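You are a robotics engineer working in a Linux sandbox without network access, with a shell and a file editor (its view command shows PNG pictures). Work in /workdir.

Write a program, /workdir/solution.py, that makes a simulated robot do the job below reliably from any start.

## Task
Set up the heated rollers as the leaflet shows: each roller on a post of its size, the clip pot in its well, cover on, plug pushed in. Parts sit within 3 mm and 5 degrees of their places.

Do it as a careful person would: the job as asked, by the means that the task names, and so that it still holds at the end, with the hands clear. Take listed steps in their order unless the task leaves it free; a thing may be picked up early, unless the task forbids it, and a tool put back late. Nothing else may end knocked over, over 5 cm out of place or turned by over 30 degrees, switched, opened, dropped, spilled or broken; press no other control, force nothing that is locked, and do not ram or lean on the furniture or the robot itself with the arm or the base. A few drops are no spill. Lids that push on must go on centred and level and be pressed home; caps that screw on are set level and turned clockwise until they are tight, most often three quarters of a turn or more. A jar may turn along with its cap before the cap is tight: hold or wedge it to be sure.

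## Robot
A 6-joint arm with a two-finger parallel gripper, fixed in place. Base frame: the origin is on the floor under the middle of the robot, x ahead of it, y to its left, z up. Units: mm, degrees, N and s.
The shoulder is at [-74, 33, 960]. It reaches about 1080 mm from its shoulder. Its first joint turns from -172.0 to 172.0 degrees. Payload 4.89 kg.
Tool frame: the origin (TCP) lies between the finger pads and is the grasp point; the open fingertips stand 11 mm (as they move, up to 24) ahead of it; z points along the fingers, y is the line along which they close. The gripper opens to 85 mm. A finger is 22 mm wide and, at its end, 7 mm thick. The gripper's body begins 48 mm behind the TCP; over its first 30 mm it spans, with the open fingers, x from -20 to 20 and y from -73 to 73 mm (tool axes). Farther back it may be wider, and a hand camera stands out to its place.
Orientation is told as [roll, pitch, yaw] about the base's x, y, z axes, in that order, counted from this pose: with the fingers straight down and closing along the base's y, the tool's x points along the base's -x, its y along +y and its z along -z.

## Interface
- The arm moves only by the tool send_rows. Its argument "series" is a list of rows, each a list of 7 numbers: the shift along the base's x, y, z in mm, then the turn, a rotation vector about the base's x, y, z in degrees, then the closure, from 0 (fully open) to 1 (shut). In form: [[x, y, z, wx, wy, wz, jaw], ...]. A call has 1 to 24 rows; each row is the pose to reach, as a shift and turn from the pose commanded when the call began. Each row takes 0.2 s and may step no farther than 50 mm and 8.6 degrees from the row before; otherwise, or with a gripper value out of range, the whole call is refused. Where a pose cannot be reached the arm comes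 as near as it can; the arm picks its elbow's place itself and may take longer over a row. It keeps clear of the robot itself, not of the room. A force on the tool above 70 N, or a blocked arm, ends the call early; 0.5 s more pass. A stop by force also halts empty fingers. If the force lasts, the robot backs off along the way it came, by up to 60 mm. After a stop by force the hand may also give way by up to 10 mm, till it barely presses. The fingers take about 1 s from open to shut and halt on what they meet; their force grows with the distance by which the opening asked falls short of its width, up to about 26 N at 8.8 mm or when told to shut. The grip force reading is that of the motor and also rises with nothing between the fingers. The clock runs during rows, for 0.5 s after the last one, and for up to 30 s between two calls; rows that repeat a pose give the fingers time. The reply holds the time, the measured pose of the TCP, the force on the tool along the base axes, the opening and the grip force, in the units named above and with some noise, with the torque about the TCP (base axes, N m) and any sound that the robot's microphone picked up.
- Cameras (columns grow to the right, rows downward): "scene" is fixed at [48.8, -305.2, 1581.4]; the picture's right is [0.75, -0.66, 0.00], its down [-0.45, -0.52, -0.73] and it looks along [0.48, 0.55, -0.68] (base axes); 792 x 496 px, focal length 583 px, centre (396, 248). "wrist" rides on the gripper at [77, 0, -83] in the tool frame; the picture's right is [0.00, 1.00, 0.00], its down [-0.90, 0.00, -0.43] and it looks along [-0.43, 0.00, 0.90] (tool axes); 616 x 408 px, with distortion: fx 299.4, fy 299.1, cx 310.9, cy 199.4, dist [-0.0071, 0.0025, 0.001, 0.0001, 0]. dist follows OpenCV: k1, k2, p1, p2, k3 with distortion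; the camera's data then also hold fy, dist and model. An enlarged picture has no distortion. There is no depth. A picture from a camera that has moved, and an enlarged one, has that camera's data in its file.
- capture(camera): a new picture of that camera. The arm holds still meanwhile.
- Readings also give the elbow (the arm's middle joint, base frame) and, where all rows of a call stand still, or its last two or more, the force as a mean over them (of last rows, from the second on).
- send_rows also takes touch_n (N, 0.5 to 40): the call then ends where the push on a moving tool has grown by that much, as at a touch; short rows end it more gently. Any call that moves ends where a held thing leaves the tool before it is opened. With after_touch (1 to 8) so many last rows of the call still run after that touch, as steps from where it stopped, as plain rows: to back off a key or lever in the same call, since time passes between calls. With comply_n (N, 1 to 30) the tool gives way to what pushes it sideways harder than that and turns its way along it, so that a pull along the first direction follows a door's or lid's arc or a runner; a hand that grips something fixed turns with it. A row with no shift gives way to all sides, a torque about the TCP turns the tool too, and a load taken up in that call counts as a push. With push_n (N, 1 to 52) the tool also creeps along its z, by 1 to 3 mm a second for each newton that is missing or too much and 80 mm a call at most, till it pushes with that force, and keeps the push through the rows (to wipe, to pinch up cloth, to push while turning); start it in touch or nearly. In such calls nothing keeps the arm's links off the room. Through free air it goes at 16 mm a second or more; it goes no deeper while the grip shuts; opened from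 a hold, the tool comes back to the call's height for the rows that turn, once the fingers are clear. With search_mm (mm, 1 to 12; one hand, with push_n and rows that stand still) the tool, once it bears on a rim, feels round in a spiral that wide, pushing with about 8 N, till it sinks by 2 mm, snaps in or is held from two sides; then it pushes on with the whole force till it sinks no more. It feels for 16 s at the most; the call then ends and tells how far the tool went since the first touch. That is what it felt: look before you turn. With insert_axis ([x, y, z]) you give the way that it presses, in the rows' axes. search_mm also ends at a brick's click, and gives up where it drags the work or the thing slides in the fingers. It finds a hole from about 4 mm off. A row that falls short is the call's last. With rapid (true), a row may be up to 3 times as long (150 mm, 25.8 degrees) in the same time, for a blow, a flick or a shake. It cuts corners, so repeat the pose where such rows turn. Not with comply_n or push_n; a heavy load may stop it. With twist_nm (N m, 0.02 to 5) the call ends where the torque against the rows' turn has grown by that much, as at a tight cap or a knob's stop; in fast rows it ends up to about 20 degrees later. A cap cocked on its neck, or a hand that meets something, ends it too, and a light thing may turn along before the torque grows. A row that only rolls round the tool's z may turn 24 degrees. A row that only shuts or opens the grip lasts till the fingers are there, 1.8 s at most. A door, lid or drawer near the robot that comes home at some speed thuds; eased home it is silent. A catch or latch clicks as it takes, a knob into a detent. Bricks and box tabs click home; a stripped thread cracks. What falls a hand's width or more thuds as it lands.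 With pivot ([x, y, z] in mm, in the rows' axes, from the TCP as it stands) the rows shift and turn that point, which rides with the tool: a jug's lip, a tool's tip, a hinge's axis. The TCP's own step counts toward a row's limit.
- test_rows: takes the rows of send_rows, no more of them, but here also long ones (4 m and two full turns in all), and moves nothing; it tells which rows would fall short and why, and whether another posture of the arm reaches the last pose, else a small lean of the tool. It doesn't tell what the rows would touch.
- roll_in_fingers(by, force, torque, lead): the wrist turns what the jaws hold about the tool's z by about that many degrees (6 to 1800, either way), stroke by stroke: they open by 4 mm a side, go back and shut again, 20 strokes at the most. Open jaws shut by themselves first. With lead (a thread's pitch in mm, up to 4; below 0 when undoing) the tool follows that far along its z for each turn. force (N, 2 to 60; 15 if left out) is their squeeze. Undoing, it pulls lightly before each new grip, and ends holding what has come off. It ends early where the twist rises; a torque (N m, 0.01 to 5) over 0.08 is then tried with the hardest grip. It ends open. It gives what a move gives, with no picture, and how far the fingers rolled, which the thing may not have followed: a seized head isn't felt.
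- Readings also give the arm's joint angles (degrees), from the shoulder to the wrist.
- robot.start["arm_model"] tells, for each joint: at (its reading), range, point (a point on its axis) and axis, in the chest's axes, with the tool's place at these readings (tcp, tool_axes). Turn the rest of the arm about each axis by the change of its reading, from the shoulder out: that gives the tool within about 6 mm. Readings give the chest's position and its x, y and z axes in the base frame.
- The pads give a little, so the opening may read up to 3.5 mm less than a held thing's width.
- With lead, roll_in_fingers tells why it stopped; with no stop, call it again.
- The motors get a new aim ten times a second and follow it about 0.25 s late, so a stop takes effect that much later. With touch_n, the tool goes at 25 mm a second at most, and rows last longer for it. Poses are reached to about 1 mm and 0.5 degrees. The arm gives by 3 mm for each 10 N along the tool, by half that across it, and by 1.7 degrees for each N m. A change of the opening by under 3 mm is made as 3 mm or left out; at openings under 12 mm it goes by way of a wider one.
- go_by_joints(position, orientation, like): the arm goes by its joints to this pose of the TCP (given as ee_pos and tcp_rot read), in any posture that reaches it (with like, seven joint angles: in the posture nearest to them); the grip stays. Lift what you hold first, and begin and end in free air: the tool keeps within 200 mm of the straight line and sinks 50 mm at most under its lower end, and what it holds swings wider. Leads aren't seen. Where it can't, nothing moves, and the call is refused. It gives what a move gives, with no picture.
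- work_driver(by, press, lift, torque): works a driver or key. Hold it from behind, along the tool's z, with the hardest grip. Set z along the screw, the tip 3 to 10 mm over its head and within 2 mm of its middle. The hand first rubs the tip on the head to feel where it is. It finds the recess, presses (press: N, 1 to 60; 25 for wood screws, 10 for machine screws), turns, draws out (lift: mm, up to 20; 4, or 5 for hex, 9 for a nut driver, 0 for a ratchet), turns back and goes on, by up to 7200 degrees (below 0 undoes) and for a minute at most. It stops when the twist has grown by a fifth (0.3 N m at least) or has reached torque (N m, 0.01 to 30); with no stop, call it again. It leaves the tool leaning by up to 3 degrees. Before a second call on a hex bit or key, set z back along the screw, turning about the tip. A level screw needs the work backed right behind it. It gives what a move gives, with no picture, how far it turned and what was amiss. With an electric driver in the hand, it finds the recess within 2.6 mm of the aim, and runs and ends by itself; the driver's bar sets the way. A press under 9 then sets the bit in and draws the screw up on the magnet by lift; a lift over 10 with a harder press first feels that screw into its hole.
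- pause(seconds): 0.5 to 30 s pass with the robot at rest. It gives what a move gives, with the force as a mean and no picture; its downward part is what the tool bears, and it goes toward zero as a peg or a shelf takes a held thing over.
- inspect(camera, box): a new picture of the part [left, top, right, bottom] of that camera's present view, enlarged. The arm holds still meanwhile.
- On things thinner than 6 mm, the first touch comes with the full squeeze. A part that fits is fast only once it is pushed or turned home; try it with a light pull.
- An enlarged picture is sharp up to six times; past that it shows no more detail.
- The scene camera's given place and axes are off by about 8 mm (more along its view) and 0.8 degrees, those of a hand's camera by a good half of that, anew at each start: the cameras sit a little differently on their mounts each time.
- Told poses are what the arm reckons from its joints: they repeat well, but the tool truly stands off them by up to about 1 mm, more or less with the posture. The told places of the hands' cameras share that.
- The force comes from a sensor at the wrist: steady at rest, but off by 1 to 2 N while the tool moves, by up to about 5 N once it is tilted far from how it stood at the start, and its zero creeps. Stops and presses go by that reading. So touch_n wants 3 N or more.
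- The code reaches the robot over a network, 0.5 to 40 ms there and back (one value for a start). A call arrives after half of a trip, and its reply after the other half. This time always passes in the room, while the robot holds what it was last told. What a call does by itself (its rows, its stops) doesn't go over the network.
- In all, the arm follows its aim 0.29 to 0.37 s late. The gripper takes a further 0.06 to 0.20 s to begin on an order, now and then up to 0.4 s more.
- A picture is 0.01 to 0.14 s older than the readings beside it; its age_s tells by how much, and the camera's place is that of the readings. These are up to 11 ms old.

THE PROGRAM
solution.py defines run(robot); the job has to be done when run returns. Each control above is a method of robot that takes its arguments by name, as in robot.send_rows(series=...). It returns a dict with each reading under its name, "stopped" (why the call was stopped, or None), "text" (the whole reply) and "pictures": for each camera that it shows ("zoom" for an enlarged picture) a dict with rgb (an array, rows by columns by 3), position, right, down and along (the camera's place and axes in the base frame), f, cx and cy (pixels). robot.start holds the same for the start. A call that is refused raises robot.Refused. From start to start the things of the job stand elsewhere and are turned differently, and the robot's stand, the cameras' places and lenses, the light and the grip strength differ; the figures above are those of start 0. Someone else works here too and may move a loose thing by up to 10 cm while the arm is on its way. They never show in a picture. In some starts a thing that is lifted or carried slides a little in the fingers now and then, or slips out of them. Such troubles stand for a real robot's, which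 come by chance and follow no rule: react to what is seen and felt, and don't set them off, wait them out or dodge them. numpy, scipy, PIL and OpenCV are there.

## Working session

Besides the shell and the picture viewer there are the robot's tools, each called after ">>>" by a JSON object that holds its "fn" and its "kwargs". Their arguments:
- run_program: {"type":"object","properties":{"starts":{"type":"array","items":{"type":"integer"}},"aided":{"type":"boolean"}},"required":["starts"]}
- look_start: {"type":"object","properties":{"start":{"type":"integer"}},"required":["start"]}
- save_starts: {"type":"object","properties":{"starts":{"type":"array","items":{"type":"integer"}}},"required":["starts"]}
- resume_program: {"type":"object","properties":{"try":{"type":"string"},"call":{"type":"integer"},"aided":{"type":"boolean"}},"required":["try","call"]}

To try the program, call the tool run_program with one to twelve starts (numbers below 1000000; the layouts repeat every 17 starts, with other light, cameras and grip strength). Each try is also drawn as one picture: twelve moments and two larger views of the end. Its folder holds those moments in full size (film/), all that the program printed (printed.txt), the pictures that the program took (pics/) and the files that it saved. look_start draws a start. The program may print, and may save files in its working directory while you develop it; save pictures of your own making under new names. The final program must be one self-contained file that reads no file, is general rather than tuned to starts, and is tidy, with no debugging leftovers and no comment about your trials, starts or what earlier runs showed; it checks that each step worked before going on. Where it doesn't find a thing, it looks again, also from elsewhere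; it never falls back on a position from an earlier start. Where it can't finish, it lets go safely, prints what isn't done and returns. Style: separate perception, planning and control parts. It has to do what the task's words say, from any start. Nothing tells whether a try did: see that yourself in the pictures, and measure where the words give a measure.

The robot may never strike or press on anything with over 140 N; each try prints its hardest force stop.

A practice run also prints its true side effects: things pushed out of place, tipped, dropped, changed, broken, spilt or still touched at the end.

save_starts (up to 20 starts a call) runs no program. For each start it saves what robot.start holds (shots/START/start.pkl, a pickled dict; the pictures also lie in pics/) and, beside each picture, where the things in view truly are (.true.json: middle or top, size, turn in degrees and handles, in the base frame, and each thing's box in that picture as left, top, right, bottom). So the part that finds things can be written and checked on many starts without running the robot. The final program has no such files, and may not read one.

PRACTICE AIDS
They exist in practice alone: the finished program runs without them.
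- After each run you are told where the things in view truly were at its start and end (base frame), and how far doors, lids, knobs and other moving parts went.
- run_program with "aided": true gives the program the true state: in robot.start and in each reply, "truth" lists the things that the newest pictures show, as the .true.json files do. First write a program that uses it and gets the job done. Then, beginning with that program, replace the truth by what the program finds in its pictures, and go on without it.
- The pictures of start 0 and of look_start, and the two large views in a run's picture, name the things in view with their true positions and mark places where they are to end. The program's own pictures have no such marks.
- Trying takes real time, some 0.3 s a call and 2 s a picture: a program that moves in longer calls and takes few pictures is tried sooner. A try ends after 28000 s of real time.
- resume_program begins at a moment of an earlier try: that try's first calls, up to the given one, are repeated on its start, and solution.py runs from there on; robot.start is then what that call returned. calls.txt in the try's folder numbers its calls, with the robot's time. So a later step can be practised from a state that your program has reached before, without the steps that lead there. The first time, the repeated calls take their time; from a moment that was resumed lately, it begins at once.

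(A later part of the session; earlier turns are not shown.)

```bash
cd /workdir && cat src/g_scout.py; cat dev/z_debug.py
```

```text
class Pilot:
    """Takes the hand, with what it holds, along planned routes, and takes pictures."""

    def __init__(self, robot, scene):
        kinematics = Kinematics(robot.start)
        self.hand = Hand(robot, kinematics)
        self.mount = Mount()
        self.lens = View(robot.start["pictures"]["wrist"], self.mount)
        self.planner = Planner(kinematics, inverse(self.hand.pose) @ self.lens.told, scene)
        self.held = None  # the move under way, while its thing is in the fingers

    @property
    def bulk(self):
        """The opening and the load to plan for."""
        if self.held:
            return self.held.grip.width, self.held.load
        return max(self.hand.opening, FULL_OPENING * (1 - self.hand.closure)), NO_LOAD

    def go(self, route):
        if route is None:
            raise Trouble("there is no free way for the hand")
        self.hand.move(*route)

    def travel(self, goal):
        self.go(self.planner.route(self.hand.pose, goal, *self.bulk))

    def snap(self, point=None, zoom=1.0):
        """A view from where the hand is; with a point, enlarged about that point."""
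        box = None
        if point is not None:
            local = carry(inverse(self.hand.pose @ self.planner.camera), point)
            half = self.lens.size / (2 * zoom)
            middle = np.clip(self.lens.centre + self.lens.focal * local[:2] / local[2], half,
                             self.lens.size - half)
            box = [*(middle - half), *(middle + half)]
        return View(self.hand.picture("wrist", box), self.mount, self.hand.pose, self.hand.opening)

    def look_at(self, point, distance, bearing, slant, zoom=None):
        if not self.held:
            self.hand.aim_fingers(FULL_OPENING)
        self.go(self.planner.route_to_view(self.hand.pose, point, distance, bearing, slant,
                                           *self.bulk))
        return self.snap(point, zoom) if zoom else self.snap()


class Scout:
    """Takes the camera to where it can see, and keeps the scene up to date."""

    # Where to look, one place after the other, in the heater's frame.
    PART_PLACES = ((-320, 30), (-40, -30), (-330, -150), (-400, 150), (0, -170), (230, 30))
    END_PLACES = ((270, 0), (420, 20), (240, 170), (260, -160), (0, -120), (-300, 0))

    def __init__(self, pilot, scene):
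        self.pilot, self.scene = pilot, scene
        self.fresh = False  # nothing was handled since the last survey

    def place(self, x, y, z=0.0):
        return carry(self.scene.heater, (x, y, z))

    def look_from_front(self, point, distance, aside=0.0, slant=20.0):
        return self.pilot.look_at(point, distance, yaw_of(self.scene.heater) - 90 + aside, slant)

    def look_round(self, point):
        return [self.look_from_front(point, *wish) for wish in ((420, 10), (400, 80), (400, -50, 10))]

    # ---- The heater

    def heater_guesses(self):
        """Where the scene camera shows something like the heater; then all round the robot."""
        base = self.pilot.planner.kinematics.origin * (1, 1, 0) + Z * USUAL_TABLE_HEIGHT
        for _ in range(2):
            view = View(self.pilot.hand.picture("scene"), Mount())
            for pose, _ in search_heater(view, base + X * 240, 900, range(0, 360, 4), 6.0, 3):
                outward = pose[:3, 3] - base
                if 300 < np.linalg.norm(outward) < 950:
                    yield pose if pose[:3, 1] @ outward > 0 else pose @ SPINS[12]
        for bearing in (0, 35, 70, -35, -70):
            yield level(base + turn(Z * bearing) @ X * 580, bearing - 90)

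    def locate_heater(self):
        """Finds the heater and the camera's mount. Gives the views that showed it."""
        scene = self.scene
        for scene.heater in self.heater_guesses():
            try:
                views = [self.look_from_front(self.place(0, 0, 70), 390)]
            except Trouble:
                continue
            first = find_heater(views[0], self.place(0, 0), 260, range(0, 360, 4), rise=10)
            if first is None:
                continue
            scene.heater = first
            views += [self.look_from_front(self.place(0, 0, 70), 350, *wish)
                      for wish in ((-80, 30), (80, 10))]
            guesses = [find_heater(view, first[:3, 3], 60, yaw_of(first) + span(8, 4), rise=10)
                       for view in views]
            if all(guess is not None for guess in guesses):
                scene.heater, share = calibrate(views, guesses)
                if share > 0.55:
                    balance_colours(views, scene.heater)
                    return views
        raise GiveUp("the heater was not found")

    def first_look(self):
        scene = self.scene
        near = self.locate_heater()
        end = self.look_from_front(self.place(*self.END_PLACES[0], 50), 450, -20, 15)
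        around = self.look_round(self.place(*self.PART_PLACES[0], 35))
        scene.heater, share = calibrate([*near, end, *around], [scene.heater] * 7)
        if share < 0.45:
            raise Trouble("the heater was moved")
        scene.mat = find_mat(around, scene.heater)
        scene.leaflet = find_leaflet(near + around, scene.heater)
        self.note_cover(end, self.place(330, 0))
        self.survey(first_views=around)

    def track_heater(self, view):
        """Whether the view shows the heater about where it was. If so, notes just where."""
        scene = self.scene
        pose, share = fit_heater(view, scene.heater, scene.taken, scene.covered)
        if share > 0.4:
            scene.heater = pose
        return share > 0.4

    def review_heater(self):
        """Looks at the heater from above, and seeks it if it was moved. Gives the view."""
        scene = self.scene
        for distance, aside, slant in ((330, 0, 15), (400, 70, 10), (400, -70, 10), (480, 0, 5)):
            view = self.look_from_front(self.place(0, 0, 70), distance, aside, slant)
            if self.track_heater(view):
                return view
            found = find_heater(view, self.place(0, 0), 200, yaw_of(scene.heater) + span(60, 3),
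                                scene.taken, scene.covered)
            if found is not None:
                scene.heater = found
                return view
        raise Trouble("the heater is not to be seen")

    # ---- The rollers and the pot

    def check_seats(self):
        """Forgets the seated parts that two views from above show to be gone."""
        scene, view = self.scene, self.review_heater()
        gone = [seat for seat in scene.taken if is_gone(scene.part_in(seat), view)]
        if gone:
            view = self.look_from_front(self.place(*gone[0].place), 280, 60, 10)
            scene.taken = [seat for seat in scene.taken
                           if seat not in gone or not is_gone(scene.part_in(seat), view)]

    def survey(self, about=None, first_views=None):
        """Checks the loose parts, beginning about this point, and looks on until none is missing."""
        scene = self.scene
        places = [self.place(*place) for place in self.PART_PLACES]
        if about is not None:
            places.insert(0, about * (1, 1, 0) + Z * scene.table)
        for place in places:
            views, first_views = first_views or self.look_round(place + Z * 35), None
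            scene.loose = [part for part in scene.loose if np.linalg.norm(part.centre - place) > 240
                           or verdict_on(part, views, scene.parts) is not False]
            zone = place + lattice(span(320, 8), span(320, 8), (16, 38, 62, 90, 120))
            zone = zone[points_clearance(zone[:, None], np.zeros(1), scene.backdrop()) > 0]
            for kind in filter(scene.missing, KINDS):
                for part in find_parts(kind, views, scene.missing(kind), scene.parts, zone,
                                       scene.table):
                    scene.add(part)
            if not any(map(scene.missing, KINDS)):
                break
        self.fresh = True

    def examine(self, part):
        """Looks at a part from close by, until it is sure how it lies and which end is its top."""
        scene = self.scene
        side = self.pilot.planner.kinematics.origin - part.centre
        if part.tilt > 5:
            side = part.axis * (-1 if part.tilt < 60 else np.sign(part.axis[:2] @ side[:2]))
        alike = [other for other in scene.parts if other.kind is part.kind and other is not part]
        views, found = [], None
        for aside in (40, -40, 100, -100):
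            views.append(self.pilot.look_at(part.centre, 220, bearing_of(side) + aside, 38, 1.6))
            if len(views) > 1:
                found = part_near(Evidence(part.kind, views, alike), part.centre, scene.table)
                if found is None or found.top_evidence > 150:
                    break
        scene.loose.remove(part)
        if found is None:
            raise Trouble(f"a {part.kind.name} is not where it was seen")
        scene.add(replace(found, examined=True))

    def sight_part(self, part):
        """Looks from where the hand is at the part and its neighbours. Gives the part as seen."""
        scene, view = self.scene, self.pilot.snap()
        near = [other for other in scene.loose if np.linalg.norm(other.centre - part.centre) < 110]
        seen = {other: follow_part(view.hiding(scene.in_front(other, view.eye)), other)
                for other in near}
        verdicts = {other: verdict_on(seen[other], [view], scene.parts) for other in near}
        gone = [other for other in near if verdicts[other] is False and seen[other].score < 0.6]
        if seen[part].score < (0.42 if verdicts[part] else 0.6):
            scene.loose.remove(part)
            raise Trouble(f"a {part.kind.name} is not where it was seen")
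        for other in near:
            if other is part or (seen[other].score > 0.6 and verdicts[other]):
                scene.loose[scene.loose.index(other)] = seen[other]
        known = [other.solid for other in scene.parts] + scene.backdrop()[:1]
        if not self.fresh and (gone or stray_colour(view, part.centre, known) > 150):
            raise Trouble("things about the part were moved")
        return seen[part]

    def confirm_part(self, part):
        """Checks that the part just released sits in its seat, and notes that."""
        scene, view = self.scene, self.pilot.snap()
        seen = fit_part(part.kind, [view.hiding(scene.in_front(part, view.eye))], part.pose,
                        (1.5, 1.5, 3, 2, 2, 0), (4, 2, 1.5))
        if seen.score < 0.45 or gap(seen.pose, part.pose)[0] > 3 or seen.tilt > 4:
            raise Trouble(f"a {part.kind.name} does not sit in its place")
        scene.add(part)

    # ---- The cover and the plug

    def note_cover(self, view, about):
        pose, share = search_cover(view, about, 260)
        self.scene.loose_cover = pose if share > 0.5 else None
        return share > 0.5

    def find_cover(self):
        """Looks for the cover on the table; if it was lost from sight, on the heater first."""
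        scene = self.scene
        places = [self.place(*place) for place in self.END_PLACES]
        if scene.loose_cover is None:
            if self.cover_is_on([self.review_heater()]):
                return
            places.insert(0, self.place(0, 0))
        else:
            places.insert(0, scene.loose_cover[:3, 3] * (1, 1, 0) + Z * scene.table)
        for place in places:
            views = [self.look_from_front(place + Z * 50, 420, 0, 15)]
            if self.note_cover(views[0], place) and not scene.cover_over_heater:
                return
            views += [self.look_from_front(place + Z * 100, 380, aside) for aside in (70, -60)]
            if self.cover_is_on(views):
                return
            pose, share = search_tilted_cover(views, place)
            if share > 0.4:
                scene.loose_cover = pose
                return
        raise Trouble("the cover is not to be seen")

    def find_plug(self):
        scene = self.scene
        places = [self.place(*place) for place in ((220, 110), *self.END_PLACES[:4])]
        if scene.loose_plug is not None:
            places.insert(0, scene.loose_plug[:3, 3] - Z * PLUG_HALF[2])
        for place in places:
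            pose, share = search_plug(self.look_from_front(place, 300, 45, 15), place, 170)
            if share > 0.6:
                scene.loose_plug = pose
                return
        raise Trouble("the plug is not to be seen")

    def sight_thing(self, move, pose):
        """Looks from where the hand is at the cover or the plug. Gives its pose as seen."""
        view = self.pilot.snap()
        seen, share = fit_outline([view], move.handling.outline, pose, (5, 5, 1, 0, 0, 4),
                                  (10, 5, 2.5, 1.5))
        if share < 0.35:
            raise Trouble(f"the {move.handling.name} is not where it was seen")
        return toward_expected(view, seen, pose, move.pick[:3, 3], 2.0)

    def check_hold(self, view, move):
        """Notes how the thing now sits in the fingers; it may have slid or swung between them."""
        pose, share = fit_held(view, move.handling.outline, view.tool @ inverse(move.grip.tool),
                               move.handling.swing)
        if share < 0.35:
            raise Trouble(f"the {move.handling.name} has shifted in the fingers")
        move.grip = Grip(inverse(pose) @ view.tool, move.grip.width)

    def cover_is_on(self, views):
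        """Whether the views show the cover level in its seat. Notes that."""
        scene = self.scene
        pose, share = fit_outline(views, cover_outline, scene.cover_seat, (2, 2, 3, 1, 2, 1),
                                  (6, 3, 2))
        distance, angle = gap(pose, scene.cover_seat)
        scene.covered = bool(share > 0.4 and distance < 3 and angle < 1.5)
        return scene.covered

    def look_at_inlet(self):
        view = self.pilot.look_at(self.place(*INLET) + Z * 40, 290, yaw_of(self.scene.heater) - 25, 38)
        if not self.track_heater(view):
            self.review_heater()
        return view

    def plug_is_in(self):
        """Whether the plug's body is seen to lie against the heater. Notes that."""
        scene, view = self.scene, self.look_at_inlet()
        pose, share = fit_outline([view], partial(plug_outline, with_nose=False), scene.plug_seat,
                                  (4, 2, 0.3, 0, 0, 3), (6, 3, 1.5))
        scene.plugged = bool(share > 0.35 and gap(pose, scene.plug_seat)[0] < 3)
        return scene.plugged


# ---- development only: logging
import pickle as _pk, time as _time, traceback as _tb, sys as _sys
np.set_printoptions(precision=1, suppress=True, linewidth=200)
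_LOG=[]; _SHOTS=[]; _J={}
def _log(*a):
    j=_J.get('job'); t=j.hand.reading['time'] if j else 0
    _LOG.append(f"{t:6.1f} "+' '.join(str(x) for x in a))
def _truth(name,near):
    L=[t for t in (_J.get('truth') or []) if name.split()[0] in t['name']]
    return min(L,key=lambda t:np.linalg.norm(np.array(t['centre'])-near)) if L else None
def _err(name,c):
    t=_truth(name,c)
    return '' if t is None else f"err{c-np.array(t['centre'])} ttilt {t['tilt']}"
def _rel(p): return carry(inverse(_J['job'].scene.heater),p)
def _wrap(cls,name,after=None,before=None):
    f=getattr(cls,name)
    def g(self,*a,**k):
        if before: before(self,*a,**k)
        r=f(self,*a,**k)
        if after: after(self,r,*a,**k)
        return r
    setattr(cls,name,g)
def _picture(self,camera='wrist',box=None):
    r=self.robot.capture(camera=camera) if box is None else self.robot.inspect(camera=camera,box=[int(v) for v in box])
    p=r['pictures']['zoom' if box is not None else camera]
    if r.get('truth'): _J['truth']=r['truth']
    fr=[f.name for f in _tb.extract_stack()[:-1] if f.name not in('g','snap','look_at','look_from_front','<listcomp>','look_round')][-1]
    j=_J['job']; sc=j.scene; mv=j.pilot.held
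    s={k:v for k,v in p.items() if k!='rgb'}
    s.update(jpg=cv2.imencode('.webp',p['rgb'],[cv2.IMWRITE_WEBP_QUALITY,97])[1].tobytes(),tag=fr,cam=camera,tool=self.pose,opening=self.opening,truth=r.get('truth'),time=self.reading['time'],mount=j.pilot.mount.error.copy(),gains=j.pilot.mount.gains.copy(),
      scene=dict(heater=sc.heater,leaflet=sc.leaflet,mat=sc.mat,loose_cover=sc.loose_cover,loose_plug=sc.loose_plug,covered=sc.covered),loose=[(KINDS.index(q.kind),q.pose) for q in sc.loose],taken=[SEATS.index(x) for x in sc.taken],held=mv and (mv.handling.name,mv.grip.tool,mv.target))
    _SHOTS.append(s); _log(f'#{len(_SHOTS)-1}',fr)
    return p
Hand.picture=_picture
_fit=fit_outline
def fit_outline(views,outline_of,pose,leeway,reaches,pivot=None):
    r=_fit(views,outline_of,pose,leeway,reaches,pivot)
    who=_sys._getframe(1).f_code.co_name; who2=_sys._getframe(2).f_code.co_name
    if who in('sight_thing','cover_is_on','plug_is_in') or who2 in('track_heater','confirm_part'):
        base=pose if pivot is None else pivot; d=inverse(base)@r[0]@inverse(pose)@base
        _log('   fit',who if who not in('fit_heater','fit_part') else who2,d[:3,3],turn_vector(d[:3,:3]),f'share {r[1]:.2f}')
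    return r
_held=fit_held
def fit_held(v,o,e,sw):
    p,sh=_held(v,o,e,sw); piv=v.tool@frame(Z*12); d=inverse(piv)@p@inverse(e)@piv
    _log('   fit held',d[:3,3],turn_vector(d[:3,:3]),f'share {sh:.2f}'); return p,sh
_stray=stray_colour
def stray_colour(*a):
    r=_stray(*a)
    if r>20: _log('   stray',round(r))
    return r
_verdict=verdict_on
def verdict_on(part,*a):
    r=_verdict(part,*a)
    if r is False: _log('   verdict no',part.kind.name,_rel(part.centre))
    return r
def _sent(self,r,rows,**k):
    if k or r: _log('   send',len(rows),k,(r or '')[:60],'F',self.force,_rel(self.pose[:3,3]),[l for l in self.reading['text'].splitlines() if 'heard' in l] or '')
    elif 'heard' in self.reading['text']: _log('   ',[l for l in self.reading['text'].splitlines() if 'heard' in l])
_wrap(Hand,'send',_sent)
_wrap(Hand,'nudge',lambda s,r,sh:_log('   nudge',sh,'F',s.force,_rel(s.pose[:3,3]),s.pose[:3,2]@_J['job'].scene.heater[:3,:3]*57.3))
_wrap(Job,'gauge_hold',lambda s,r,m:_log('   gauged',m.grip.tips,round(m.grip.slant,1)),lambda s,m:_log('   before',m.grip.tips,round(m.grip.slant,1)))
def _parts(self,r,*a,**k):
    sc=self.scene; _log('survey: taken',len(sc.taken),'missing',[sc.missing(k) for k in KINDS],'mat',None if sc.mat is None else _rel(sc.mat[:3,3]),'leaf',None if sc.leaflet is None else _rel(sc.leaflet[:3,3]),'H',sc.heater[:3,3],round(yaw_of(sc.heater),2),'mount',self.pilot.mount.error,'gains',self.pilot.mount.gains*100)
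    for q in sc.loose: _log('     ',q.kind.name,_rel(q.centre),round(q.tilt),f'{q.score:.2f}',round(q.top_evidence) if q.top_evidence<1e9 else '',_err(q.kind.name,q.centre))
_wrap(Scout,'survey',_parts)
def _ex(self,r,part):
    q=self.scene.loose[-1] if self.scene.loose else part; _log('examined',q.kind.name,_rel(q.centre),'axis',q.axis@self.scene.heater[:3,:3],round(q.tilt),f'{q.score:.2f}',round(q.top_evidence),'moved',q.centre-part.centre,_err(q.kind.name,q.centre))
_wrap(Scout,'examine',_ex)
_wrap(Scout,'sight_part',lambda s,q,part:_log('   sighted',q.centre-part.centre,f'{q.score:.2f}',_err(q.kind.name,q.centre)))
_wrap(Job,'take',lambda s,r,m:_log('   took',s.hand.opening),lambda s,m:_log('TAKE',m.handling.name,_rel(m.origin[:3,3]),'home' if m.home else 'aside',_rel(m.target[:3,3]),'slant',round(m.grip.slant),'tilt',round(angle_between(m.pick[:3,2],-Z)),f'cost {m.cost:.1f}'))
def _relz(s,m):
    d=inverse(m.place)@s.hand.pose; _log('   release, off',d[:3,3],turn_vector(d[:3,:3]))
_wrap(Job,'release',None,_relz)
_run=run
def print(*a,**k):
    import builtins; _log('PRINT',*a); builtins.print(*a,**k)
def run(robot):
    init=Job.__init__
    def keep(self,r): init(self,r); _J['job']=self
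    Job.__init__=keep; t0=_time.time()
    try: _run(robot)
    except Exception: _log(_tb.format_exc()); print(_tb.format_exc()[-600:])
    finally:
        _log('real',round(_time.time()-t0),'cpu',round(_time.process_time()))
        open('log.txt','w').write('\n'.join(_LOG)+'\n'); _pk.dump(dict(shots=_SHOTS,start={k:v for k,v in robot.start.items() if k not in('pictures',)}),open('data.pkl','wb'))
```

```bash
cd /workdir && tail -50 runs/016_start228/log.txt | cut -c1-220; echo ------; tail -62 runs/016_start229/log.txt | cut -c1-220
```

```text
 382.0 TAKE plug [219.8 156.    8.8] home [215.  -40.8   8.1] slant 30 tilt 30 cost 37.9
 384.7    send 8 {'touch_n': 6.0}  F [-0.7  2.1  2.2] [220.3 149.   32.4] 
 387.1    took 24.0
 392.6    nudge [-2.1 -0.  -3. ] F [1.2 0.6 1.8] [215.5  -3.6  53.2] [ -0.1  -7.1 -56.9]
 393.7    nudge [-2.1 -0.  -3. ] F [1.4 1.2 2.5] [215.   -4.9  50.7] [  0.   -7.  -56.9]
 394.9    nudge [-2.1 -0.  -3. ] F [2.5 0.6 3.5] [215.4  -7.2  48.7] [  0.   -6.9 -56.9]
 396.1    nudge [-2.1 -0.  -3. ] F [2.9 1.5 4.8] [215.7  -8.9  46.9] [  0.   -6.7 -56.9]
 397.3    nudge [-2.1 -0.  -3. ] F [3.7 1.3 6. ] [215.7 -10.8  43.9] [  0.   -6.6 -56.9]
 398.5    nudge [-2.1 -0.  -3. ] F [4.4 0.6 8.1] [215.4 -12.4  42.3] [  0.1  -6.4 -56.9]
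 399.7    nudge [-2.1 -0.  -3. ] F [ 5.3  0.7 10.1] [216.  -13.8  39.9] [  0.2  -6.5 -56.9]
 400.9    nudge [-2.1 -0.  -3. ] F [ 6.1  0.5 11.1] [215.8 -16.1  37.9] [  0.2  -6.5 -56.9]
 402.1    nudge [-2.1 -0.  -3. ] F [ 5.3  0.9 13. ] [216.3 -18.1  36.1] [  0.3  -6.5 -56.9]
 403.3    nudge [-2.1 -0.  -3. ] F [ 5.3  0.3 14.6] [216.2 -19.9  34.4] [  0.4  -6.5 -56.9]
 404.5    nudge [-2.1 -0.  -3. ] F [ 5.7  0.4 17.2] [216.2 -22.1  33.1] [  0.4  -6.5 -56.9]
 405.7    nudge [-2.1 -0.  -3. ] F [ 5.6  0.2 19.4] [216.4 -24.2  30.7] [  0.4  -6.5 -56.9]
 406.9    nudge [-2.1 -0.  -2.3] F [ 6.9  0.1 21.2] [216.2 -25.5  29.9] [  0.5  -6.5 -56.9]
 408.1    nudge [ 4.3 -0.9 11.9] F [0.6 0.6 3.2] [216.5 -25.4  30.2] [  0.1  -7.3 -56.8]
 409.1    before [-5.   0.  -1.1] 7.5
 414.4 #60 gauge_hold
 414.4    fit held [-1.1 -0.2 -3.3] [ 0.  -0.8 -0.1] share 1.00
 417.2    send 13 {'touch_n': 4.0} stopped in row 11: the force on the tool changed by as much  F [0.8 1.4 0.7] [237.6 -39.8  30.6] 
 418.4    nudge [-0. -0. -2.] F [0.1 2.1 3.8] [237.7 -39.6  30.5] [ -8.1  -0.1 -56.7]
 419.4    gauged [-3.2 -0.2 -2. ] 8.3
 421.7    send 2 {'touch_n': 6.0}  F [-0.5  1.  -0.2] [184.3  29.6  45.9] 
 425.8    nudge [0. 0. 0.] F [-0.3  0.5 -0.1] [185.3  30.8  45.2] [ -8.3  -0.1 -56.7]
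 427.7    send 7 {'touch_n': 7.0} stopped in row 7: the force on the tool changed by as much a F [ 0.6  1.1 -2.9] [178.3  30.   44.7] 
 435.6    send 2 {'push_n': 8.0, 'search_mm': 4.0, 'insert_axis': [-0.0009309096379701915, 0.9999995667035297, 0.0]} stopped in row 2: it sank and bears again, or is held from t F [-0.3 -5.6 -1.4] [167.4  30.   44.7] ['h
 436.8    nudge [ 0.   1.5 -0.4] F [-1.8 -1.8 -0.8] [167.3  30.   44.9] [ -7.8  -0.3 -56.8]
 438.0    nudge [-0.2  1.5 -0.3] F [-2.1 -4.4  0.3] [167.2  30.   44.9] [ -7.7  -0.3 -56.8]
 439.2    nudge [-0.3  1.5 -0.2] F [-0.1 -6.8  0. ] [166.5  29.7  45.1] [ -7.4  -0.2 -56.8]
 440.4    nudge [ 0.   1.5 -0.2] F [-0.  -9.5 -0.3] [166.4  29.7  45.2] [ -7.3  -0.2 -56.8]
 441.6    nudge [ 0.   1.5 -0.2] F [  1.8 -14.8   1.1] [166.1  29.6  45.4] [ -6.9  -0.1 -56.9]
 442.8    nudge [ 0.3  1.5 -0. ] F [  1.6 -17.2  -0.1] [166.   29.6  45.5] [ -6.7  -0.1 -56.9]
 444.0    nudge [ 0.3  1.5 -0.2] F [  1.3 -20.2  -1.2] [165.3  29.5  45.5] [ -6.6  -0.1 -56.9]
 445.2    nudge [ 0.2  1.5 -0.4] F [  1.1 -19.2   1. ] [163.8  29.6  45.5] [ -6.7  -0.1 -56.9]
 446.4    nudge [ 0.2  1.5 -0.1] F [  1.4 -20.1   1.4] [162.5  29.8  45.5] [ -6.6  -0.1 -56.9]
 447.4     ['heard: pop']
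 447.4 PRINT Looking again: the plug does not snap in.
 447.4 PRINT Looking again: there is no free way for the hand.
 447.4 PRINT Looking again: there is no free way for the hand.
 447.4 PRINT Looking again: there is no free way for the hand.
 447.4 PRINT Looking again: there is no free way for the hand.
 447.4 PRINT Looking again: there is no free way for the hand.
 447.4 PRINT Looking again: there is no free way for the hand.
 447.4 PRINT Looking again: there is no free way for the hand.
 447.4 PRINT Looking again: there is no free way for the hand.
 454.2    send 10 {'touch_n': 4.0} stopped in row 4: the force on the tool changed by as much a F [0.1 0.9 0.1] [180.6  30.2  33.6] 
 454.2    release, off [-15.5   0.   10.3] [ 0.3 -0.2  0.1]
 456.4 PRINT Not done, as too many steps failed: plug.
 456.4 real 805 cpu 36
------
 423.1    fit track_heater [0.5 0.  0. ] [0.  0.  0.1] share 0.58
 423.1    fit plug_is_in [-1.2 -0.7  0. ] [ 0.   0.  -0.2] share 0.12
 425.2 #64 find_plug
 429.4 #65 sight_thing
 429.4    fit sight_thing [-0.2  0.3 -0.3] [ 0.   0.  -0.2] share 0.57
 429.4 TAKE plug [220.5 155.8   8.5] home [160.  30.  24.] slant 20 tilt 20 cost 11.2
 431.8    send 8 {'touch_n': 6.0}  F [1.  1.4 0.8] [219.8 165.2  29.7] 
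 434.3    took 24.0
 434.3    before [-1.5  0.  -2.2] 20.0
 437.6 #66 gauge_hold
 437.6    fit held [-0.2 -0.6  1. ] [ 0.1  0.7 -0.1] share 0.89
 440.4    send 12 {'touch_n': 4.0} stopped in row 11: the force on the tool changed by as much  F [ 0.6 -0.5  0.5] [239.8  30.7  29.8] 
 441.7    nudge [-0. -0. -2.] F [-0.4  0.   5.1] [239.8  30.8  29.6] [-19.3  -0.1 -53.9]
 442.7    gauged [-1.8 -0.6 -1.8] 19.3
 445.6    send 6 {'touch_n': 6.0}  F [ 0.4  0.1 -0.2] [188.   30.7  45.1] 
 449.9    nudge [0. 0. 0.] F [ 0.5 -0.2 -0.3] [188.   30.8  44.9] [-18.8  -0.1 -54.1]
 451.6    send 7 {'touch_n': 7.0} stopped in row 6: the force on the tool changed by as much a F [ 0.6 -0.5 -0.2] [181.4  31.   45.6] 
 462.0    send 2 {'push_n': 8.0, 'search_mm': 4.0, 'insert_axis': [-0.003282851409652135, 0.9999946114287932, 0.0]} stopped in row 2: it sank and bears again, or is held from t F [ 0.4 -7.  -0.1] [169.6  30.4  46. ] ['he
 463.3    nudge [-0.   1.5 -0.2] F [-0.8 -2.5  0.8] [169.6  30.4  46.1] [-16.6  -0.1 -54.9]
 464.5    nudge [-0.2  1.5 -0.1] F [-0.  -5.7  2.6] [169.5  30.3  46.1] [-16.5  -0.  -54.9]
 465.7    nudge [-0.1  1.5  0.2] F [-0.6 -9.9  0.1] [168.8  30.5  46.3] [-16.2  -0.1 -55. ]
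 467.0    nudge [-0.2  1.5 -0.2] F [  1.  -12.3   1.4] [168.7  30.4  46.3] [-16.2  -0.  -55. ]
 468.2    nudge [0.1 1.5 0. ] F [ -1.  -17.7   1.3] [168.6  30.4  46.4] [-16.  -0. -55.]
 469.4    nudge [-0.3  1.5  0. ] F [  0.3 -21.3   0.5] [168.5  30.4  46.4] [-15.8  -0.  -55.1]
 470.7    nudge [-0.1  1.5 -0.1] F [  0.6 -20.8   0.1] [167.   30.8  46.4] [-15.8  -0.  -55.1]
 471.9    nudge [-0.   1.5 -0.2] F [  0.3 -21.    0.5] [165.9  31.   46.4] [-15.8  -0.  -55.1]
 473.1     ['heard: pop']
 473.1 PRINT Looking again: the plug does not snap in.
 478.5    send 8 {'touch_n': 4.0} stopped in row 8: the force on the tool changed by as much a F [0.8 0.5 1.5] [220.  165.6  29.8] 
 478.5    release, off [-52.1 135.1  -1.9] [ 29.6  -0.1 -84.5]
 484.2 #67 look_at_inlet
 484.2    fit track_heater [-3.2  0.3  0. ] [ 0.   0.  -0.1] share 0.67
 484.2    fit plug_is_in [-1.3 -0.8  0. ] [ 0.   0.  -0.3] share 0.10
 486.3 #68 find_plug
 487.6 #69 find_plug
 493.0 #70 sight_thing
 493.0    fit sight_thing [-0.8  0.9 -0.3] [ 0.   0.  -0.5] share 0.47
 493.0 TAKE plug [220.6 148.1   8.6] home [160.  30.  24.] slant 20 tilt 20 cost 10.8
 496.4    send 8 {'touch_n': 6.0}  F [0.5 0.  0.9] [226.9 155.   29.8] 
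 498.7    took 24.0
 498.7    before [-1.5  0.  -2.2] 20.0
 500.9 #71 gauge_hold
 500.9    fit held [-0.2 -1.   0.9] [ 0.2  0.3 -0.1] share 0.67
 503.7    send 12 {'touch_n': 4.0} stopped in row 11: the force on the tool changed by as much  F [ 0.6 -0.1  0.7] [240.   31.   30.2] 
 504.9    nudge [-0. -0. -2.] F [-0.2 -0.3  5.1] [240.   31.2  30. ] [-19.9   0.1 -53.7]
 505.9    gauged [-1.7 -1.1 -1.4] 19.7
 508.8    send 6 {'touch_n': 6.0}  F [-0.1 -0.4 -0.7] [187.5  31.3  45.2] 
 513.1    nudge [0. 0. 0.] F [ 0.4 -0.1 -0.3] [188.1  30.4  45.8] [-19.5   0.2 -53.9]
 515.2    send 7 {'touch_n': 7.0}  F [ 0.4 -2.3 -0.1] [178.2  30.9  45.8] 
 516.4    nudge [ 0.   1.5 -0.2] F [-2.2 -3.8  2.2] [177.   30.8  45.7] [-19.3   0.4 -53.9]
 517.6    nudge [-0.4  1.5  0.2] F [-0.3 -4.3 -0.4] [175.9  31.1  45.9] [-19.    0.2 -54. ]
 518.9    nudge [-0.1  1.5 -0.2] F [-0.7 -6.3  1.6] [175.5  31.1  45.9] [-19.    0.3 -54. ]
 520.1    nudge [-0.2  1.5  0.1] F [-1.3 -8.1  2. ] [174.7  31.   46. ] [-18.9   0.2 -54.1]
 521.3    nudge [-0.3  1.5  0.1] F [ 0.3 -6.5  1.3] [171.9  30.9  46. ] [-19.    0.3 -54. ]
 522.6     ['heard: snap']
 522.6    nudge [-0.   1.5  0. ] F [ 1.6 -6.2 -1. ] [170.6  30.4  46. ] [-18.9   0.3 -54.1]
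 522.6    release, off [-0.5 -0.6 -0.7] [-0.2 -0.4 -0.1]
 532.5 #72 look_at_inlet
 532.5    fit track_heater [-0.1  0.1  0. ] [ 0.  0. -0.] share 0.61
 532.5    fit plug_is_in [-0.6 -0.9 -0. ] [0.  0.  1.4] share 0.58
 532.5 PRINT Done: rollers and pot seated, cover on, plug in.
 532.5 real 872 cpu 34
```

```bash
cd /workdir && tail -22 runs/016_start204/log.txt | cut -c1-220; echo; tail -22 runs/016_start217/log.txt | cut -c1-220; grep -n -B12 -A3 "left the tool" runs/016_start218/log.txt | cut -c1-220 | head -60
```

```text
 414.8    took 24.0
 414.8    before [-1.5  0.  -2.2] 20.0
 418.0 #61 gauge_hold
 418.0    fit held [-0.5 -0.4  2.5] [ 0.1  0.4 -0.1] share 1.00
 420.7    send 11 {'touch_n': 4.0} stopped in row 10: the force on the tool changed by as much  F [ 0.  -0.4 -0.4] [239.2  31.   30. ] 
 421.9    nudge [-0. -0. -2.] F [0.1 0.8 4.2] [239.9  30.3  29.8] [-19.3   0.2 -53.9]
 422.9    gauged [-1.9 -0.4 -1.5] 19.6
 425.8    send 6 {'touch_n': 6.0}  F [ 0.4 -0.2 -1.8] [188.3  30.3  45.6] 
 427.0    nudge [0. 0. 0.] F [ 0.2 -0.3 -1.8] [188.4  30.3  45.6] [-19.1  -0.1 -54. ]
 429.0    send 7 {'touch_n': 7.0}  F [-0.8 -2.3 -2. ] [178.6  30.1  45.1] 
 430.2    nudge [-0.2  1.5 -0.3] F [-0.8 -4.5  0.4] [177.4  29.8  45.3] [-19.3   0.3 -53.9]
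 431.5    nudge [-0.2  1.5  0.1] F [-0.2 -6.1 -1.6] [176.6  29.8  45.3] [-19.1   0.3 -54. ]
 432.7    nudge [-0.1  1.5 -0.2] F [-0.3 -7.9  0.2] [175.4  30.   45.4] [-19.1   0.3 -54. ]
 433.9    nudge [-0.1  1.5  0.1] F [ 0.2 -9.4  0.1] [175.   29.8  45.5] [-19.    0.4 -54. ]
 435.1     ['heard: snap']
 435.1    nudge [-0.   1.5  0. ] F [-0.3 -6.9 -0. ] [172.3  29.9  45.3] [-19.1   0.3 -54. ]
 435.1    release, off [-2.1 -0.4 -0.8] [-0.3 -0.1 -0.3]
 445.0 #62 look_at_inlet
 445.0    fit track_heater [-0.8  0.1  0. ] [0. 0. 0.] share 0.59
 445.0    fit plug_is_in [-2.  -0.9 -0. ] [0.  0.  1.2] share 0.60
 445.0 PRINT Done: rollers and pot seated, cover on, plug in.
 445.0 real 697 cpu 31

 392.2    before [-1.5  0.  -2.2] 20.0
 395.5 #63 gauge_hold
 395.5    fit held [ 0.1 -0.2 -0.5] [ 0.  -0.6 -0. ] share 0.96
 398.3    send 12 {'touch_n': 4.0} stopped in row 10: the force on the tool changed by as much  F [-1.   1.   0.8] [239.9  29.7  28.6] 
 399.5    nudge [-0. -0. -2.] F [-1.9  1.2  6. ] [239.9  29.8  28.5] [-20.    0.1 -53.7]
 400.5    gauged [-1.2 -0.2 -2.7] 20.6
 403.4    send 6 {'touch_n': 6.0}  F [-0.7  0.   0.2] [187.7  30.4  43.8] 
 404.7    nudge [0. 0. 0.] F [-0.6  0.   0.3] [187.8  30.4  43.8] [-20.    0.1 -53.7]
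 406.7    send 7 {'touch_n': 7.0}  F [-0.9 -2.  -0.3] [178.3  29.9  43.7] 
 407.9    nudge [-0.   1.5 -0.3] F [-1.8 -3.1  0.4] [177.   30.2  43.8] [-20.3  -0.2 -53.6]
 409.2    nudge [-0.2  1.5 -0.2] F [ 0.2 -4.   0.4] [176.4  29.9  43.9] [-20.2  -0.  -53.6]
 410.4    nudge [ 0.1  1.5 -0.2] F [-0.  -6.   0.6] [175.2  29.7  43.8] [-20.1   0.  -53.7]
 411.7    nudge [ 0.1  1.5 -0.2] F [-0.5 -8.3  1.8] [174.4  29.7  43.7] [-20.1  -0.  -53.7]
 412.9    nudge [0.  1.5 0. ] F [-0.1 -6.2 -0.6] [172.3  29.5  44. ] [-20.1  -0.  -53.7]
 414.1     ['heard: snap']
 414.1    nudge [ 0.1  1.5 -0.4] F [-0.9 -6.3  1.9] [170.8  29.9  43.9] [-20.3   0.  -53.6]
 414.1    release, off [-1.  -0.3 -0.3] [-0.   0.1  0.6]
 424.1 #64 look_at_inlet
 424.1    fit track_heater [-0.3 -0.1  0. ] [0.  0.  0.1] share 0.66
 424.1    fit plug_is_in [-0.2 -0.2 -0. ] [ 0.   0.  -0.3] share 0.54
 424.1 PRINT Done: rollers and pot seated, cover on, plug in.
 424.1 real 685 cpu 27
28-  48.9 #9 line_up
29-  48.9    fit held [-0.1 -0.1 -1.2] [ 0.   0.3 -0. ] share 0.86
30-  48.9    fit track_heater [0.2 0.3 0. ] [0. 0. 0.] share 0.91
31-  53.4    send 14 {'touch_n': 7.0} stopped in row 14: the force on the tool changed by as much  F [-0.4  0.7  1.6] [ 55.3  46.7 115.7] 
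32-  53.4    release, off [-0.5  0.2 -0.9] [-0.1 -0.2  0. ]
33-  55.9 #10 confirm_part
34-  55.9    fit confirm_part [ 0.1 -0.1  0.4] [-0.2  0.5 -0. ] share 0.66
35-  59.0 #11 sight_part
36-  59.0    sighted [ 0.4 -0.   0. ] 0.73 err[ 0.5 -0.6  0.4] ttilt 0
37-  59.0 TAKE large roller [-281.   -54.2   39. ] home [-0.8 46.3 89. ] slant 0 tilt 0 cost 0.2
38-  64.3    send 16 {'touch_n': 6.0}  F [-0.3  0.4  0.2] [-281.   -53.8   66. ] 
39-  67.0    took 38.0
40:  69.0    send 11 {} stopped in row 7: the held thing left the tool; the commande F [0.  0.5 0.1] [-134.9   -1.7  194.6] 
41:  69.0 PRINT Looking again: a move ended early (stopped in row 7: the held thing left the tool; the commanded pose is now the measured one).
42-  73.5     ['heard: thud, thud']
43-  73.5 #12 review_heater
44-  73.5    fit track_heater [-0.4 -0.2  0. ] [ 0.   0.  -0.1] share 0.77
```

```bash
cd /workdir && grep -h "search_mm" runs/016_start228/log.txt runs/016_start229/log.txt | sed 's/.*stopped/stopped/' ; ls runs/016_start218 runs/016_start218/film; cat runs/016_start218/printed.txt | head -20; sed -n 25,60p runs/016_start218/calls.txt | cut -c1-200; for s in 214 215 216 229; do grep -B9 "did not close" runs/016_start$s/log.txt | cut -c1-200; echo; done
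```

```text
stopped in row 2: it sank and bears again, or is held from t F [-0.3 -5.6 -1.4] [167.4  30.   44.7] ['heard: snap']
stopped in row 2: it sank and bears again, or is held from t F [ 0.4 -7.  -0.1] [169.6  30.4  46. ] ['heard: snap']
runs/016_start218:
calls.txt
data.pkl
film
film.png
log.txt
pics
printed.txt
solution.py

runs/016_start218/film:
00_0s.png
01_36s.png
02_60s.png
03_98s.png
04_148s.png
05_215s.png
06_276s.png
07_382s.png
08_533s.png
09_699s.png
10_781s.png
11_893s.png
Looking again: a move ended early (stopped in row 7: the held thing left the tool; the commanded pose is now the measured one).
Looking again: no large roller can be taken.
Looking again: no large roller can be taken.
Looking again: no large roller can be taken.
Looking again: no large roller can be taken.
Looking again: no large roller can be taken.
Looking again: no large roller can be taken.
Looking again: no large roller can be taken.
Looking again: no large roller can be taken.
Looking again: no large roller can be taken.
Not done, as too many steps failed: 1 x large roller, 4 x medium roller, 4 x small roller, 1 x clip pot, cover, plug.
25 48.9 s capture
26 50.0 s send_rows
27 53.4 s send_rows
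28 54.6 s send_rows
29 55.9 s send_rows
30 55.9 s capture
31 59.0 s send_rows
32 59.0 s capture
33 60.5 s send_rows
34 64.3 s send_rows
35 65.8 s send_rows
36 67.0 s send_rows
37 69.0 s send_rows
38 70.2 s send_rows
39 71.5 s send_rows
40 73.5 s send_rows
41 73.5 s capture
42 75.2 s send_rows
43 75.2 s capture
44 77.9 s send_rows
45 77.9 s capture
46 82.4 s send_rows
47 82.4 s capture
48 85.2 s send_rows
49 85.2 s capture
50 87.9 s send_rows
51 87.9 s capture
52 92.8 s send_rows
53 92.8 s capture
54 95.7 s send_rows
55 95.7 s capture
56 98.4 s send_rows
57 98.4 s capture
58 102.9 s send_rows
59 102.9 s capture
60 105.8 s send_rows
  86.5    fit track_heater [-0.   0.1  0. ] [0. 0. 0.] share 0.93
  91.0    send 14 {'touch_n': 7.0} stopped in row 14: the force on the tool changed by as much  F [-0.4 -0.1  0. ] [-56.9  47.4 116.1] 
  91.0    release, off [-0.7  0.5 -0.1] [ 0.  -0.3  0. ]
  93.2 #16 confirm_part
  93.2    fit confirm_part [0.1 0.3 0.5] [-0.4  0.2 -0. ] share 0.66
  96.3 #17 sight_part
  96.3    sighted [-0.4  0.4  0. ] 0.87 err[ 1.  -0.6  0.3] ttilt 0
  96.3 TAKE large roller [-391.1  145.1   39. ] home [-112.8   46.3   89. ] slant 15 tilt 15 cost 2.2
 101.1    send 15 {'touch_n': 6.0}  F [-0.1  0.1 -0.2] [-390.   142.    65.4] 
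 102.7 PRINT Looking again: the fingers did not close on the large roller.

  46.0    fit track_heater [-0.1  0.2  0. ] [0.  0.  0.1] share 0.90
  50.7    send 14 {'touch_n': 7.0} stopped in row 14: the force on the tool changed by as much  F [0.5 0.2 0.6] [ 55.3  47.  115.8] 
  50.7    release, off [-0.5  0.3  0.3] [-0.  -0.1  0. ]
  53.3 #10 confirm_part
  53.3    fit confirm_part [ 0.2  0.1 -0.8] [-0.5 -0.1  0. ] share 0.67
  57.3 #11 sight_part
  57.3    sighted [ 0.2 -0.1  0. ] 0.71 err[-0.2 -0.4  1. ] ttilt 0
  57.3 TAKE large roller [-347.7   78.    39. ] home [-0.8 46.3 89. ] slant 0 tilt 0 cost 0.1
  61.4    send 15 {'touch_n': 6.0}  F [0.8 0.9 0. ] [-347.2   78.    66.3] 
  63.1 PRINT Looking again: the fingers did not close on the large roller.

 107.7    fit track_heater [-0.4  0.2  0. ] [0.  0.  0.1] share 0.89
 112.2    send 14 {'touch_n': 7.0} stopped in row 14: the force on the tool changed by as much  F [-0.3 -0.2  1. ] [-112.9   46.8  116. ] 
 112.2    release, off [-0.3 -0.   0. ] [-0.1 -0.2 -0.2]
 114.6 #19 confirm_part
 114.6    fit confirm_part [ 0.2  0.3 -0.1] [0.2 0.5 0. ] share 0.70
 118.9 #20 sight_part
 118.9    sighted [-0.7 -0.   0. ] 0.73 err[ 0.4 -0.2  0.5] ttilt 0
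 118.9 TAKE medium roller [-229.4   77.9   39. ] home [55.2 -2.7 89. ] slant 0 tilt 0 cost 0.4
 123.2    send 15 {'touch_n': 6.0}  F [-0.1 -0.8  0.3] [-229.1   78.9   66.5] 
 124.7 PRINT Looking again: the fingers did not close on the medium roller.

  69.3    fit track_heater [-0.3  0.   0. ] [0. 0. 0.] share 0.90
  73.9    send 14 {'touch_n': 7.0} stopped in row 14: the force on the tool changed by as much  F [ 0.8 -0.1  1.2] [ -0.6  46.9 115.9] 
  73.9    release, off [-0.6 -0.2  0.9] [-0.  -0.  -0.1]
  76.3 #13 confirm_part
  76.3    fit confirm_part [-0.1 -0.1 -0.3] [-0.2  0.4 -0. ] share 0.67
  79.3 #14 sight_part
  79.3    sighted [0.2 0.6 0. ] 0.66 err[0.  0.5 0.4] ttilt 0
  79.3 TAKE large roller [-281.    12.4   39. ] home [-56.8  46.3  89. ] slant 0 tilt 0 cost 0.2
  84.5    send 15 {'touch_n': 6.0}  F [0.3 0.1 0.3] [-280.3   13.    66.5] 
  86.1 PRINT Looking again: the fingers did not close on the large roller.
```

```bash
cd /workdir && grep -B8 -A8 "left the tool" runs/01[1-6]*/log.txt | grep -E "TAKE|left the tool|took" | cut -c1-230; ls runs | tr '\n' ' '
```

```text
runs/012_start176/log.txt- 320.2 TAKE cover [343.5 -61.8   0.3] home [ 0.   0.  49.5] slant 0 tilt 0 cost 3.0
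runs/012_start176/log.txt: 328.4    send 3 {} stopped in row 3: the held thing left the tool; the commande F [-0.9 -0.2  0. ] [344.  -61.3 195.6] 
runs/012_start176/log.txt: 328.4 PRINT Looking again: a move ended early (stopped in row 3: the held thing left the tool; the commanded pose is now the measured one).
runs/012_start181/log.txt- 316.0 TAKE small roller [-404.3  110.3   20.5] aside [-375.5   80.4   39. ] slant 60 tilt 30 cost 14.4
runs/012_start181/log.txt: 323.6    send 3 {} stopped in row 3: the held thing left the tool; the commande F [ 1.2  1.4 -0.6] [-407.5   82.6  115.9] 
runs/012_start181/log.txt: 323.6 PRINT Looking again: a move ended early (stopped in row 3: the held thing left the tool; the commanded pose is now the measured one).
runs/016_start218/log.txt-  59.0 TAKE large roller [-281.   -54.2   39. ] home [-0.8 46.3 89. ] slant 0 tilt 0 cost 0.2
runs/016_start218/log.txt-  67.0    took 38.0
runs/016_start218/log.txt:  69.0    send 11 {} stopped in row 7: the held thing left the tool; the commande F [0.  0.5 0.1] [-134.9   -1.7  194.6] 
runs/016_start218/log.txt:  69.0 PRINT Looking again: a move ended early (stopped in row 7: the held thing left the tool; the commanded pose is now the measured one).
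runs/016_start219/log.txt- 162.6    took 37.6
runs/016_start219/log.txt- 172.9 TAKE large roller [-376.3  101.4   39. ] aside [-378.   131.1   39. ] slant 30 tilt 30 cost 3.4
runs/016_start219/log.txt: 181.3    send 3 {} stopped in row 3: the held thing left the tool; the commande F [0.8 0.4 0. ] [-372.2   98.7  143. ] 
runs/016_start219/log.txt: 181.3 PRINT Looking again: a move ended early (stopped in row 3: the held thing left the tool; the commanded pose is now the measured one).
002_start1 003_start0 004_start0 005_start0 006_start0 007_start0 008_start21 008_start29 008_start31 009_start34 009_start35 009_start36 009_start37 009_start39 009_start40 009_start41 009_start42 009_start43 009_start44 009_start45 009_start50 010_start1 010_start15 010_start5 011_start0 011_start14 011_start2 011_start4 011_start7 011_start8 012_start171 012_start173 012_start175 012_start176 012_start177 012_start179 012_start180 012_start181 012_start182 012_start183 012_start185 012_start186 013_start177 014_start177 015_start177 016_start204 016_start211 016_start213 016_start214 016_start215 016_start216 016_start217 016_start218 016_start219 016_start220 016_start228 016_start229 
```

View /workdir/runs/016_start218/film.png

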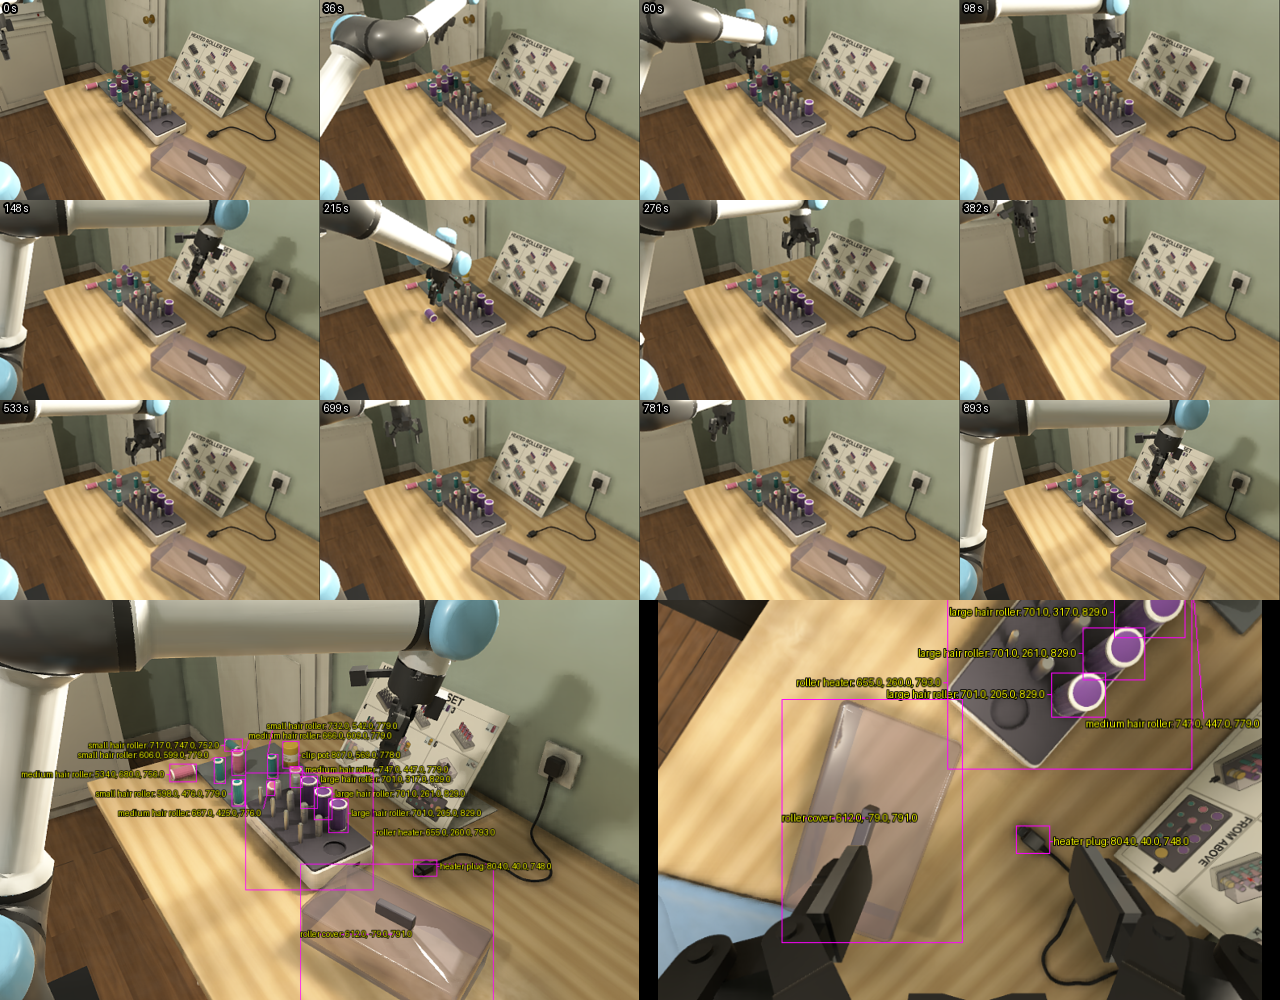

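```bash
cd /workdir && sed -n 1,24p runs/016_start218/log.txt | cut -c1-200;  sed -n 44,85p runs/016_start218/log.txt | cut -c1-200
```

```text
   0.0 #0 heater_guesses
   3.7 #1 locate_heater
   6.9 #2 locate_heater
  13.0 #3 locate_heater
  16.9 #4 first_look
  21.3 #5 first_look
  24.9 #6 first_look
  29.8 #7 first_look
  29.8 survey: taken 0 missing [0, 0, 0, 0] mat [-314.8   50.1    0. ] leaf [-50.  273.5   0. ] H [654.4 260.6 740.4] -90.01 mount [-3.3  1.4 -7.3  0.1  0.   0.1] gains [100.8 100.  106.6]
  29.8       large roller [-489.4  129.2   19. ] 90 0.86 230 err[-0.3 -0.   1.4] ttilt 90
  29.8       large roller [-280.8  -54.6   39. ] 0 0.69 1607 err[-0.1  0.4  0.4] ttilt 0
  29.8       large roller [-280.7   11.2   39. ] 0 0.64 1590 err[-0.3  0.3  0.4] ttilt 0
  29.8       large roller [-331.3   71.    39. ] 0 0.67 1500 err[-0.5 -0.1  0.4] ttilt 0
  29.8       medium roller [-420.1 -120.8   16. ] 90 0.87 29 err[-0.3  0.7  0.4] ttilt 90
  29.8       medium roller [-167.6    7.2   36.8] 23 0.79 822 err[-0.3  0.1  0.2] ttilt 23
  29.8       medium roller [-187.1   92.    39. ] 0 0.68 1381 err[-0.5  0.6  0.4] ttilt 0
  29.8       medium roller [-347.9   10.9   39. ] 0 0.74 1561 err[-0.6  0.5  0.4] ttilt 0
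  29.8       small roller [-486.7   61.8   12.5] 90 0.92 108 err[-0.7  0.2  0.9] ttilt 90
  29.8       small roller [-338.2  -48.8   39. ] 0 0.72 1587 err[-0.3 -0.2  0.4] ttilt 0
  29.8       small roller [-213.9  -54.7   39. ] 0 0.64 1571 err[-0.2  0.5  0.4] ttilt 0
  29.8       small roller [-280.4   77.1   39. ] 0 0.64 1515 err[-0.4 -0.1  0.4] ttilt 0
  29.8       clip pot [-308.6  153.    38. ] 0 0.79 441 err[0.4 0.1 0.4] ttilt 0
  37.9 #8 sight_part
  37.9    sighted [0.9 0.1 0. ] 0.69 err[0.6 0.4 0.4] ttilt 0
  73.5    fit track_heater [-0.4 -0.2  0. ] [ 0.   0.  -0.1] share 0.77
  75.2 #13 survey
  77.9 #14 survey
  82.4 #15 survey
  85.2 #16 survey
  87.9 #17 survey
  92.8 #18 survey
  95.7 #19 survey
  98.4 #20 survey
 102.9 #21 survey
 105.8 #22 survey
 108.5 #23 survey
 113.0 #24 survey
 116.3 #25 survey
 119.0 #26 survey
 126.3 #27 survey
 130.8 #28 survey
 133.5 #29 survey
 138.0 #30 survey
 140.8 #31 survey
 143.4 #32 survey
 147.9 #33 survey
 147.9 survey: taken 1 missing [1, 0, 0, 0] mat [-314.7   49.4    0. ] leaf [-50.3 273.3   0. ] H [654.6 260.7 740.4] -90.12 mount [-3.3  1.4 -7.3  0.1  0.   0.1] gains [100.8 100.  106.6]
 147.9       large roller [-489.5  128.1   19. ] 90 0.86 230 err[-0.3 -0.   1.4] ttilt 90
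 147.9       large roller [-331.8   71.8   39. ] 0 0.75 1500 err[1.1 0.3 0.4] ttilt 0
 147.9       medium roller [-419.7 -121.7   16. ] 90 0.87 29 err[-0.3  0.7  0.4] ttilt 90
 147.9       medium roller [-167.4    6.7   36.8] 23 0.79 822 err[-5.3  3.1  1.2] ttilt 14
 147.9       medium roller [-187.1   91.6   39. ] 0 0.68 1381 err[-0.5  0.6  0.4] ttilt 0
 147.9       medium roller [-348.1   11.7   39. ] 0 0.90 1561 err[ 1.  -0.2  0.4] ttilt 0
 147.9       small roller [-486.6   60.7   12.5] 90 0.92 108 err[-0.7  0.2  0.9] ttilt 90
 147.9       small roller [-338.5  -48.7   39. ] 0 0.72 1587 err[0.6 0.3 0.4] ttilt 0
 147.9       small roller [-213.2  -54.7   39. ] 0 0.64 1571 err[ 2.3 -2.   0.4] ttilt 0
 147.9       small roller [-280.4   76.5   39. ] 0 0.64 1515 err[-0.4 -1.1  0.4] ttilt 0
 147.9       clip pot [-308.7  152.2   38. ] 0 0.79 441 err[0.4 0.1 0.4] ttilt 0
 153.8 #34 sight_part
 153.8    sighted [-0.8 -0.6  0. ] 0.76 err[ 0.3 -0.3  0.4] ttilt 0
 153.8 TAKE large roller [-331.1   71.    39. ] home [-0.8 46.3 89. ] slant 0 tilt 0 cost 0.3
 158.9    send 15 {'touch_n': 6.0}  F [ 0.  -0.1  1. ] [-331.2   70.9   66.4] 
 161.4    took 37.0
 164.3 #35 line_up
 164.3    fit held [-0.  -0.1 -0.2] [-0.   0.5  0. ] share 0.87
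 164.3    fit track_heater [0.4 0.  0. ] [0.  0.  0.1] share 0.92
```

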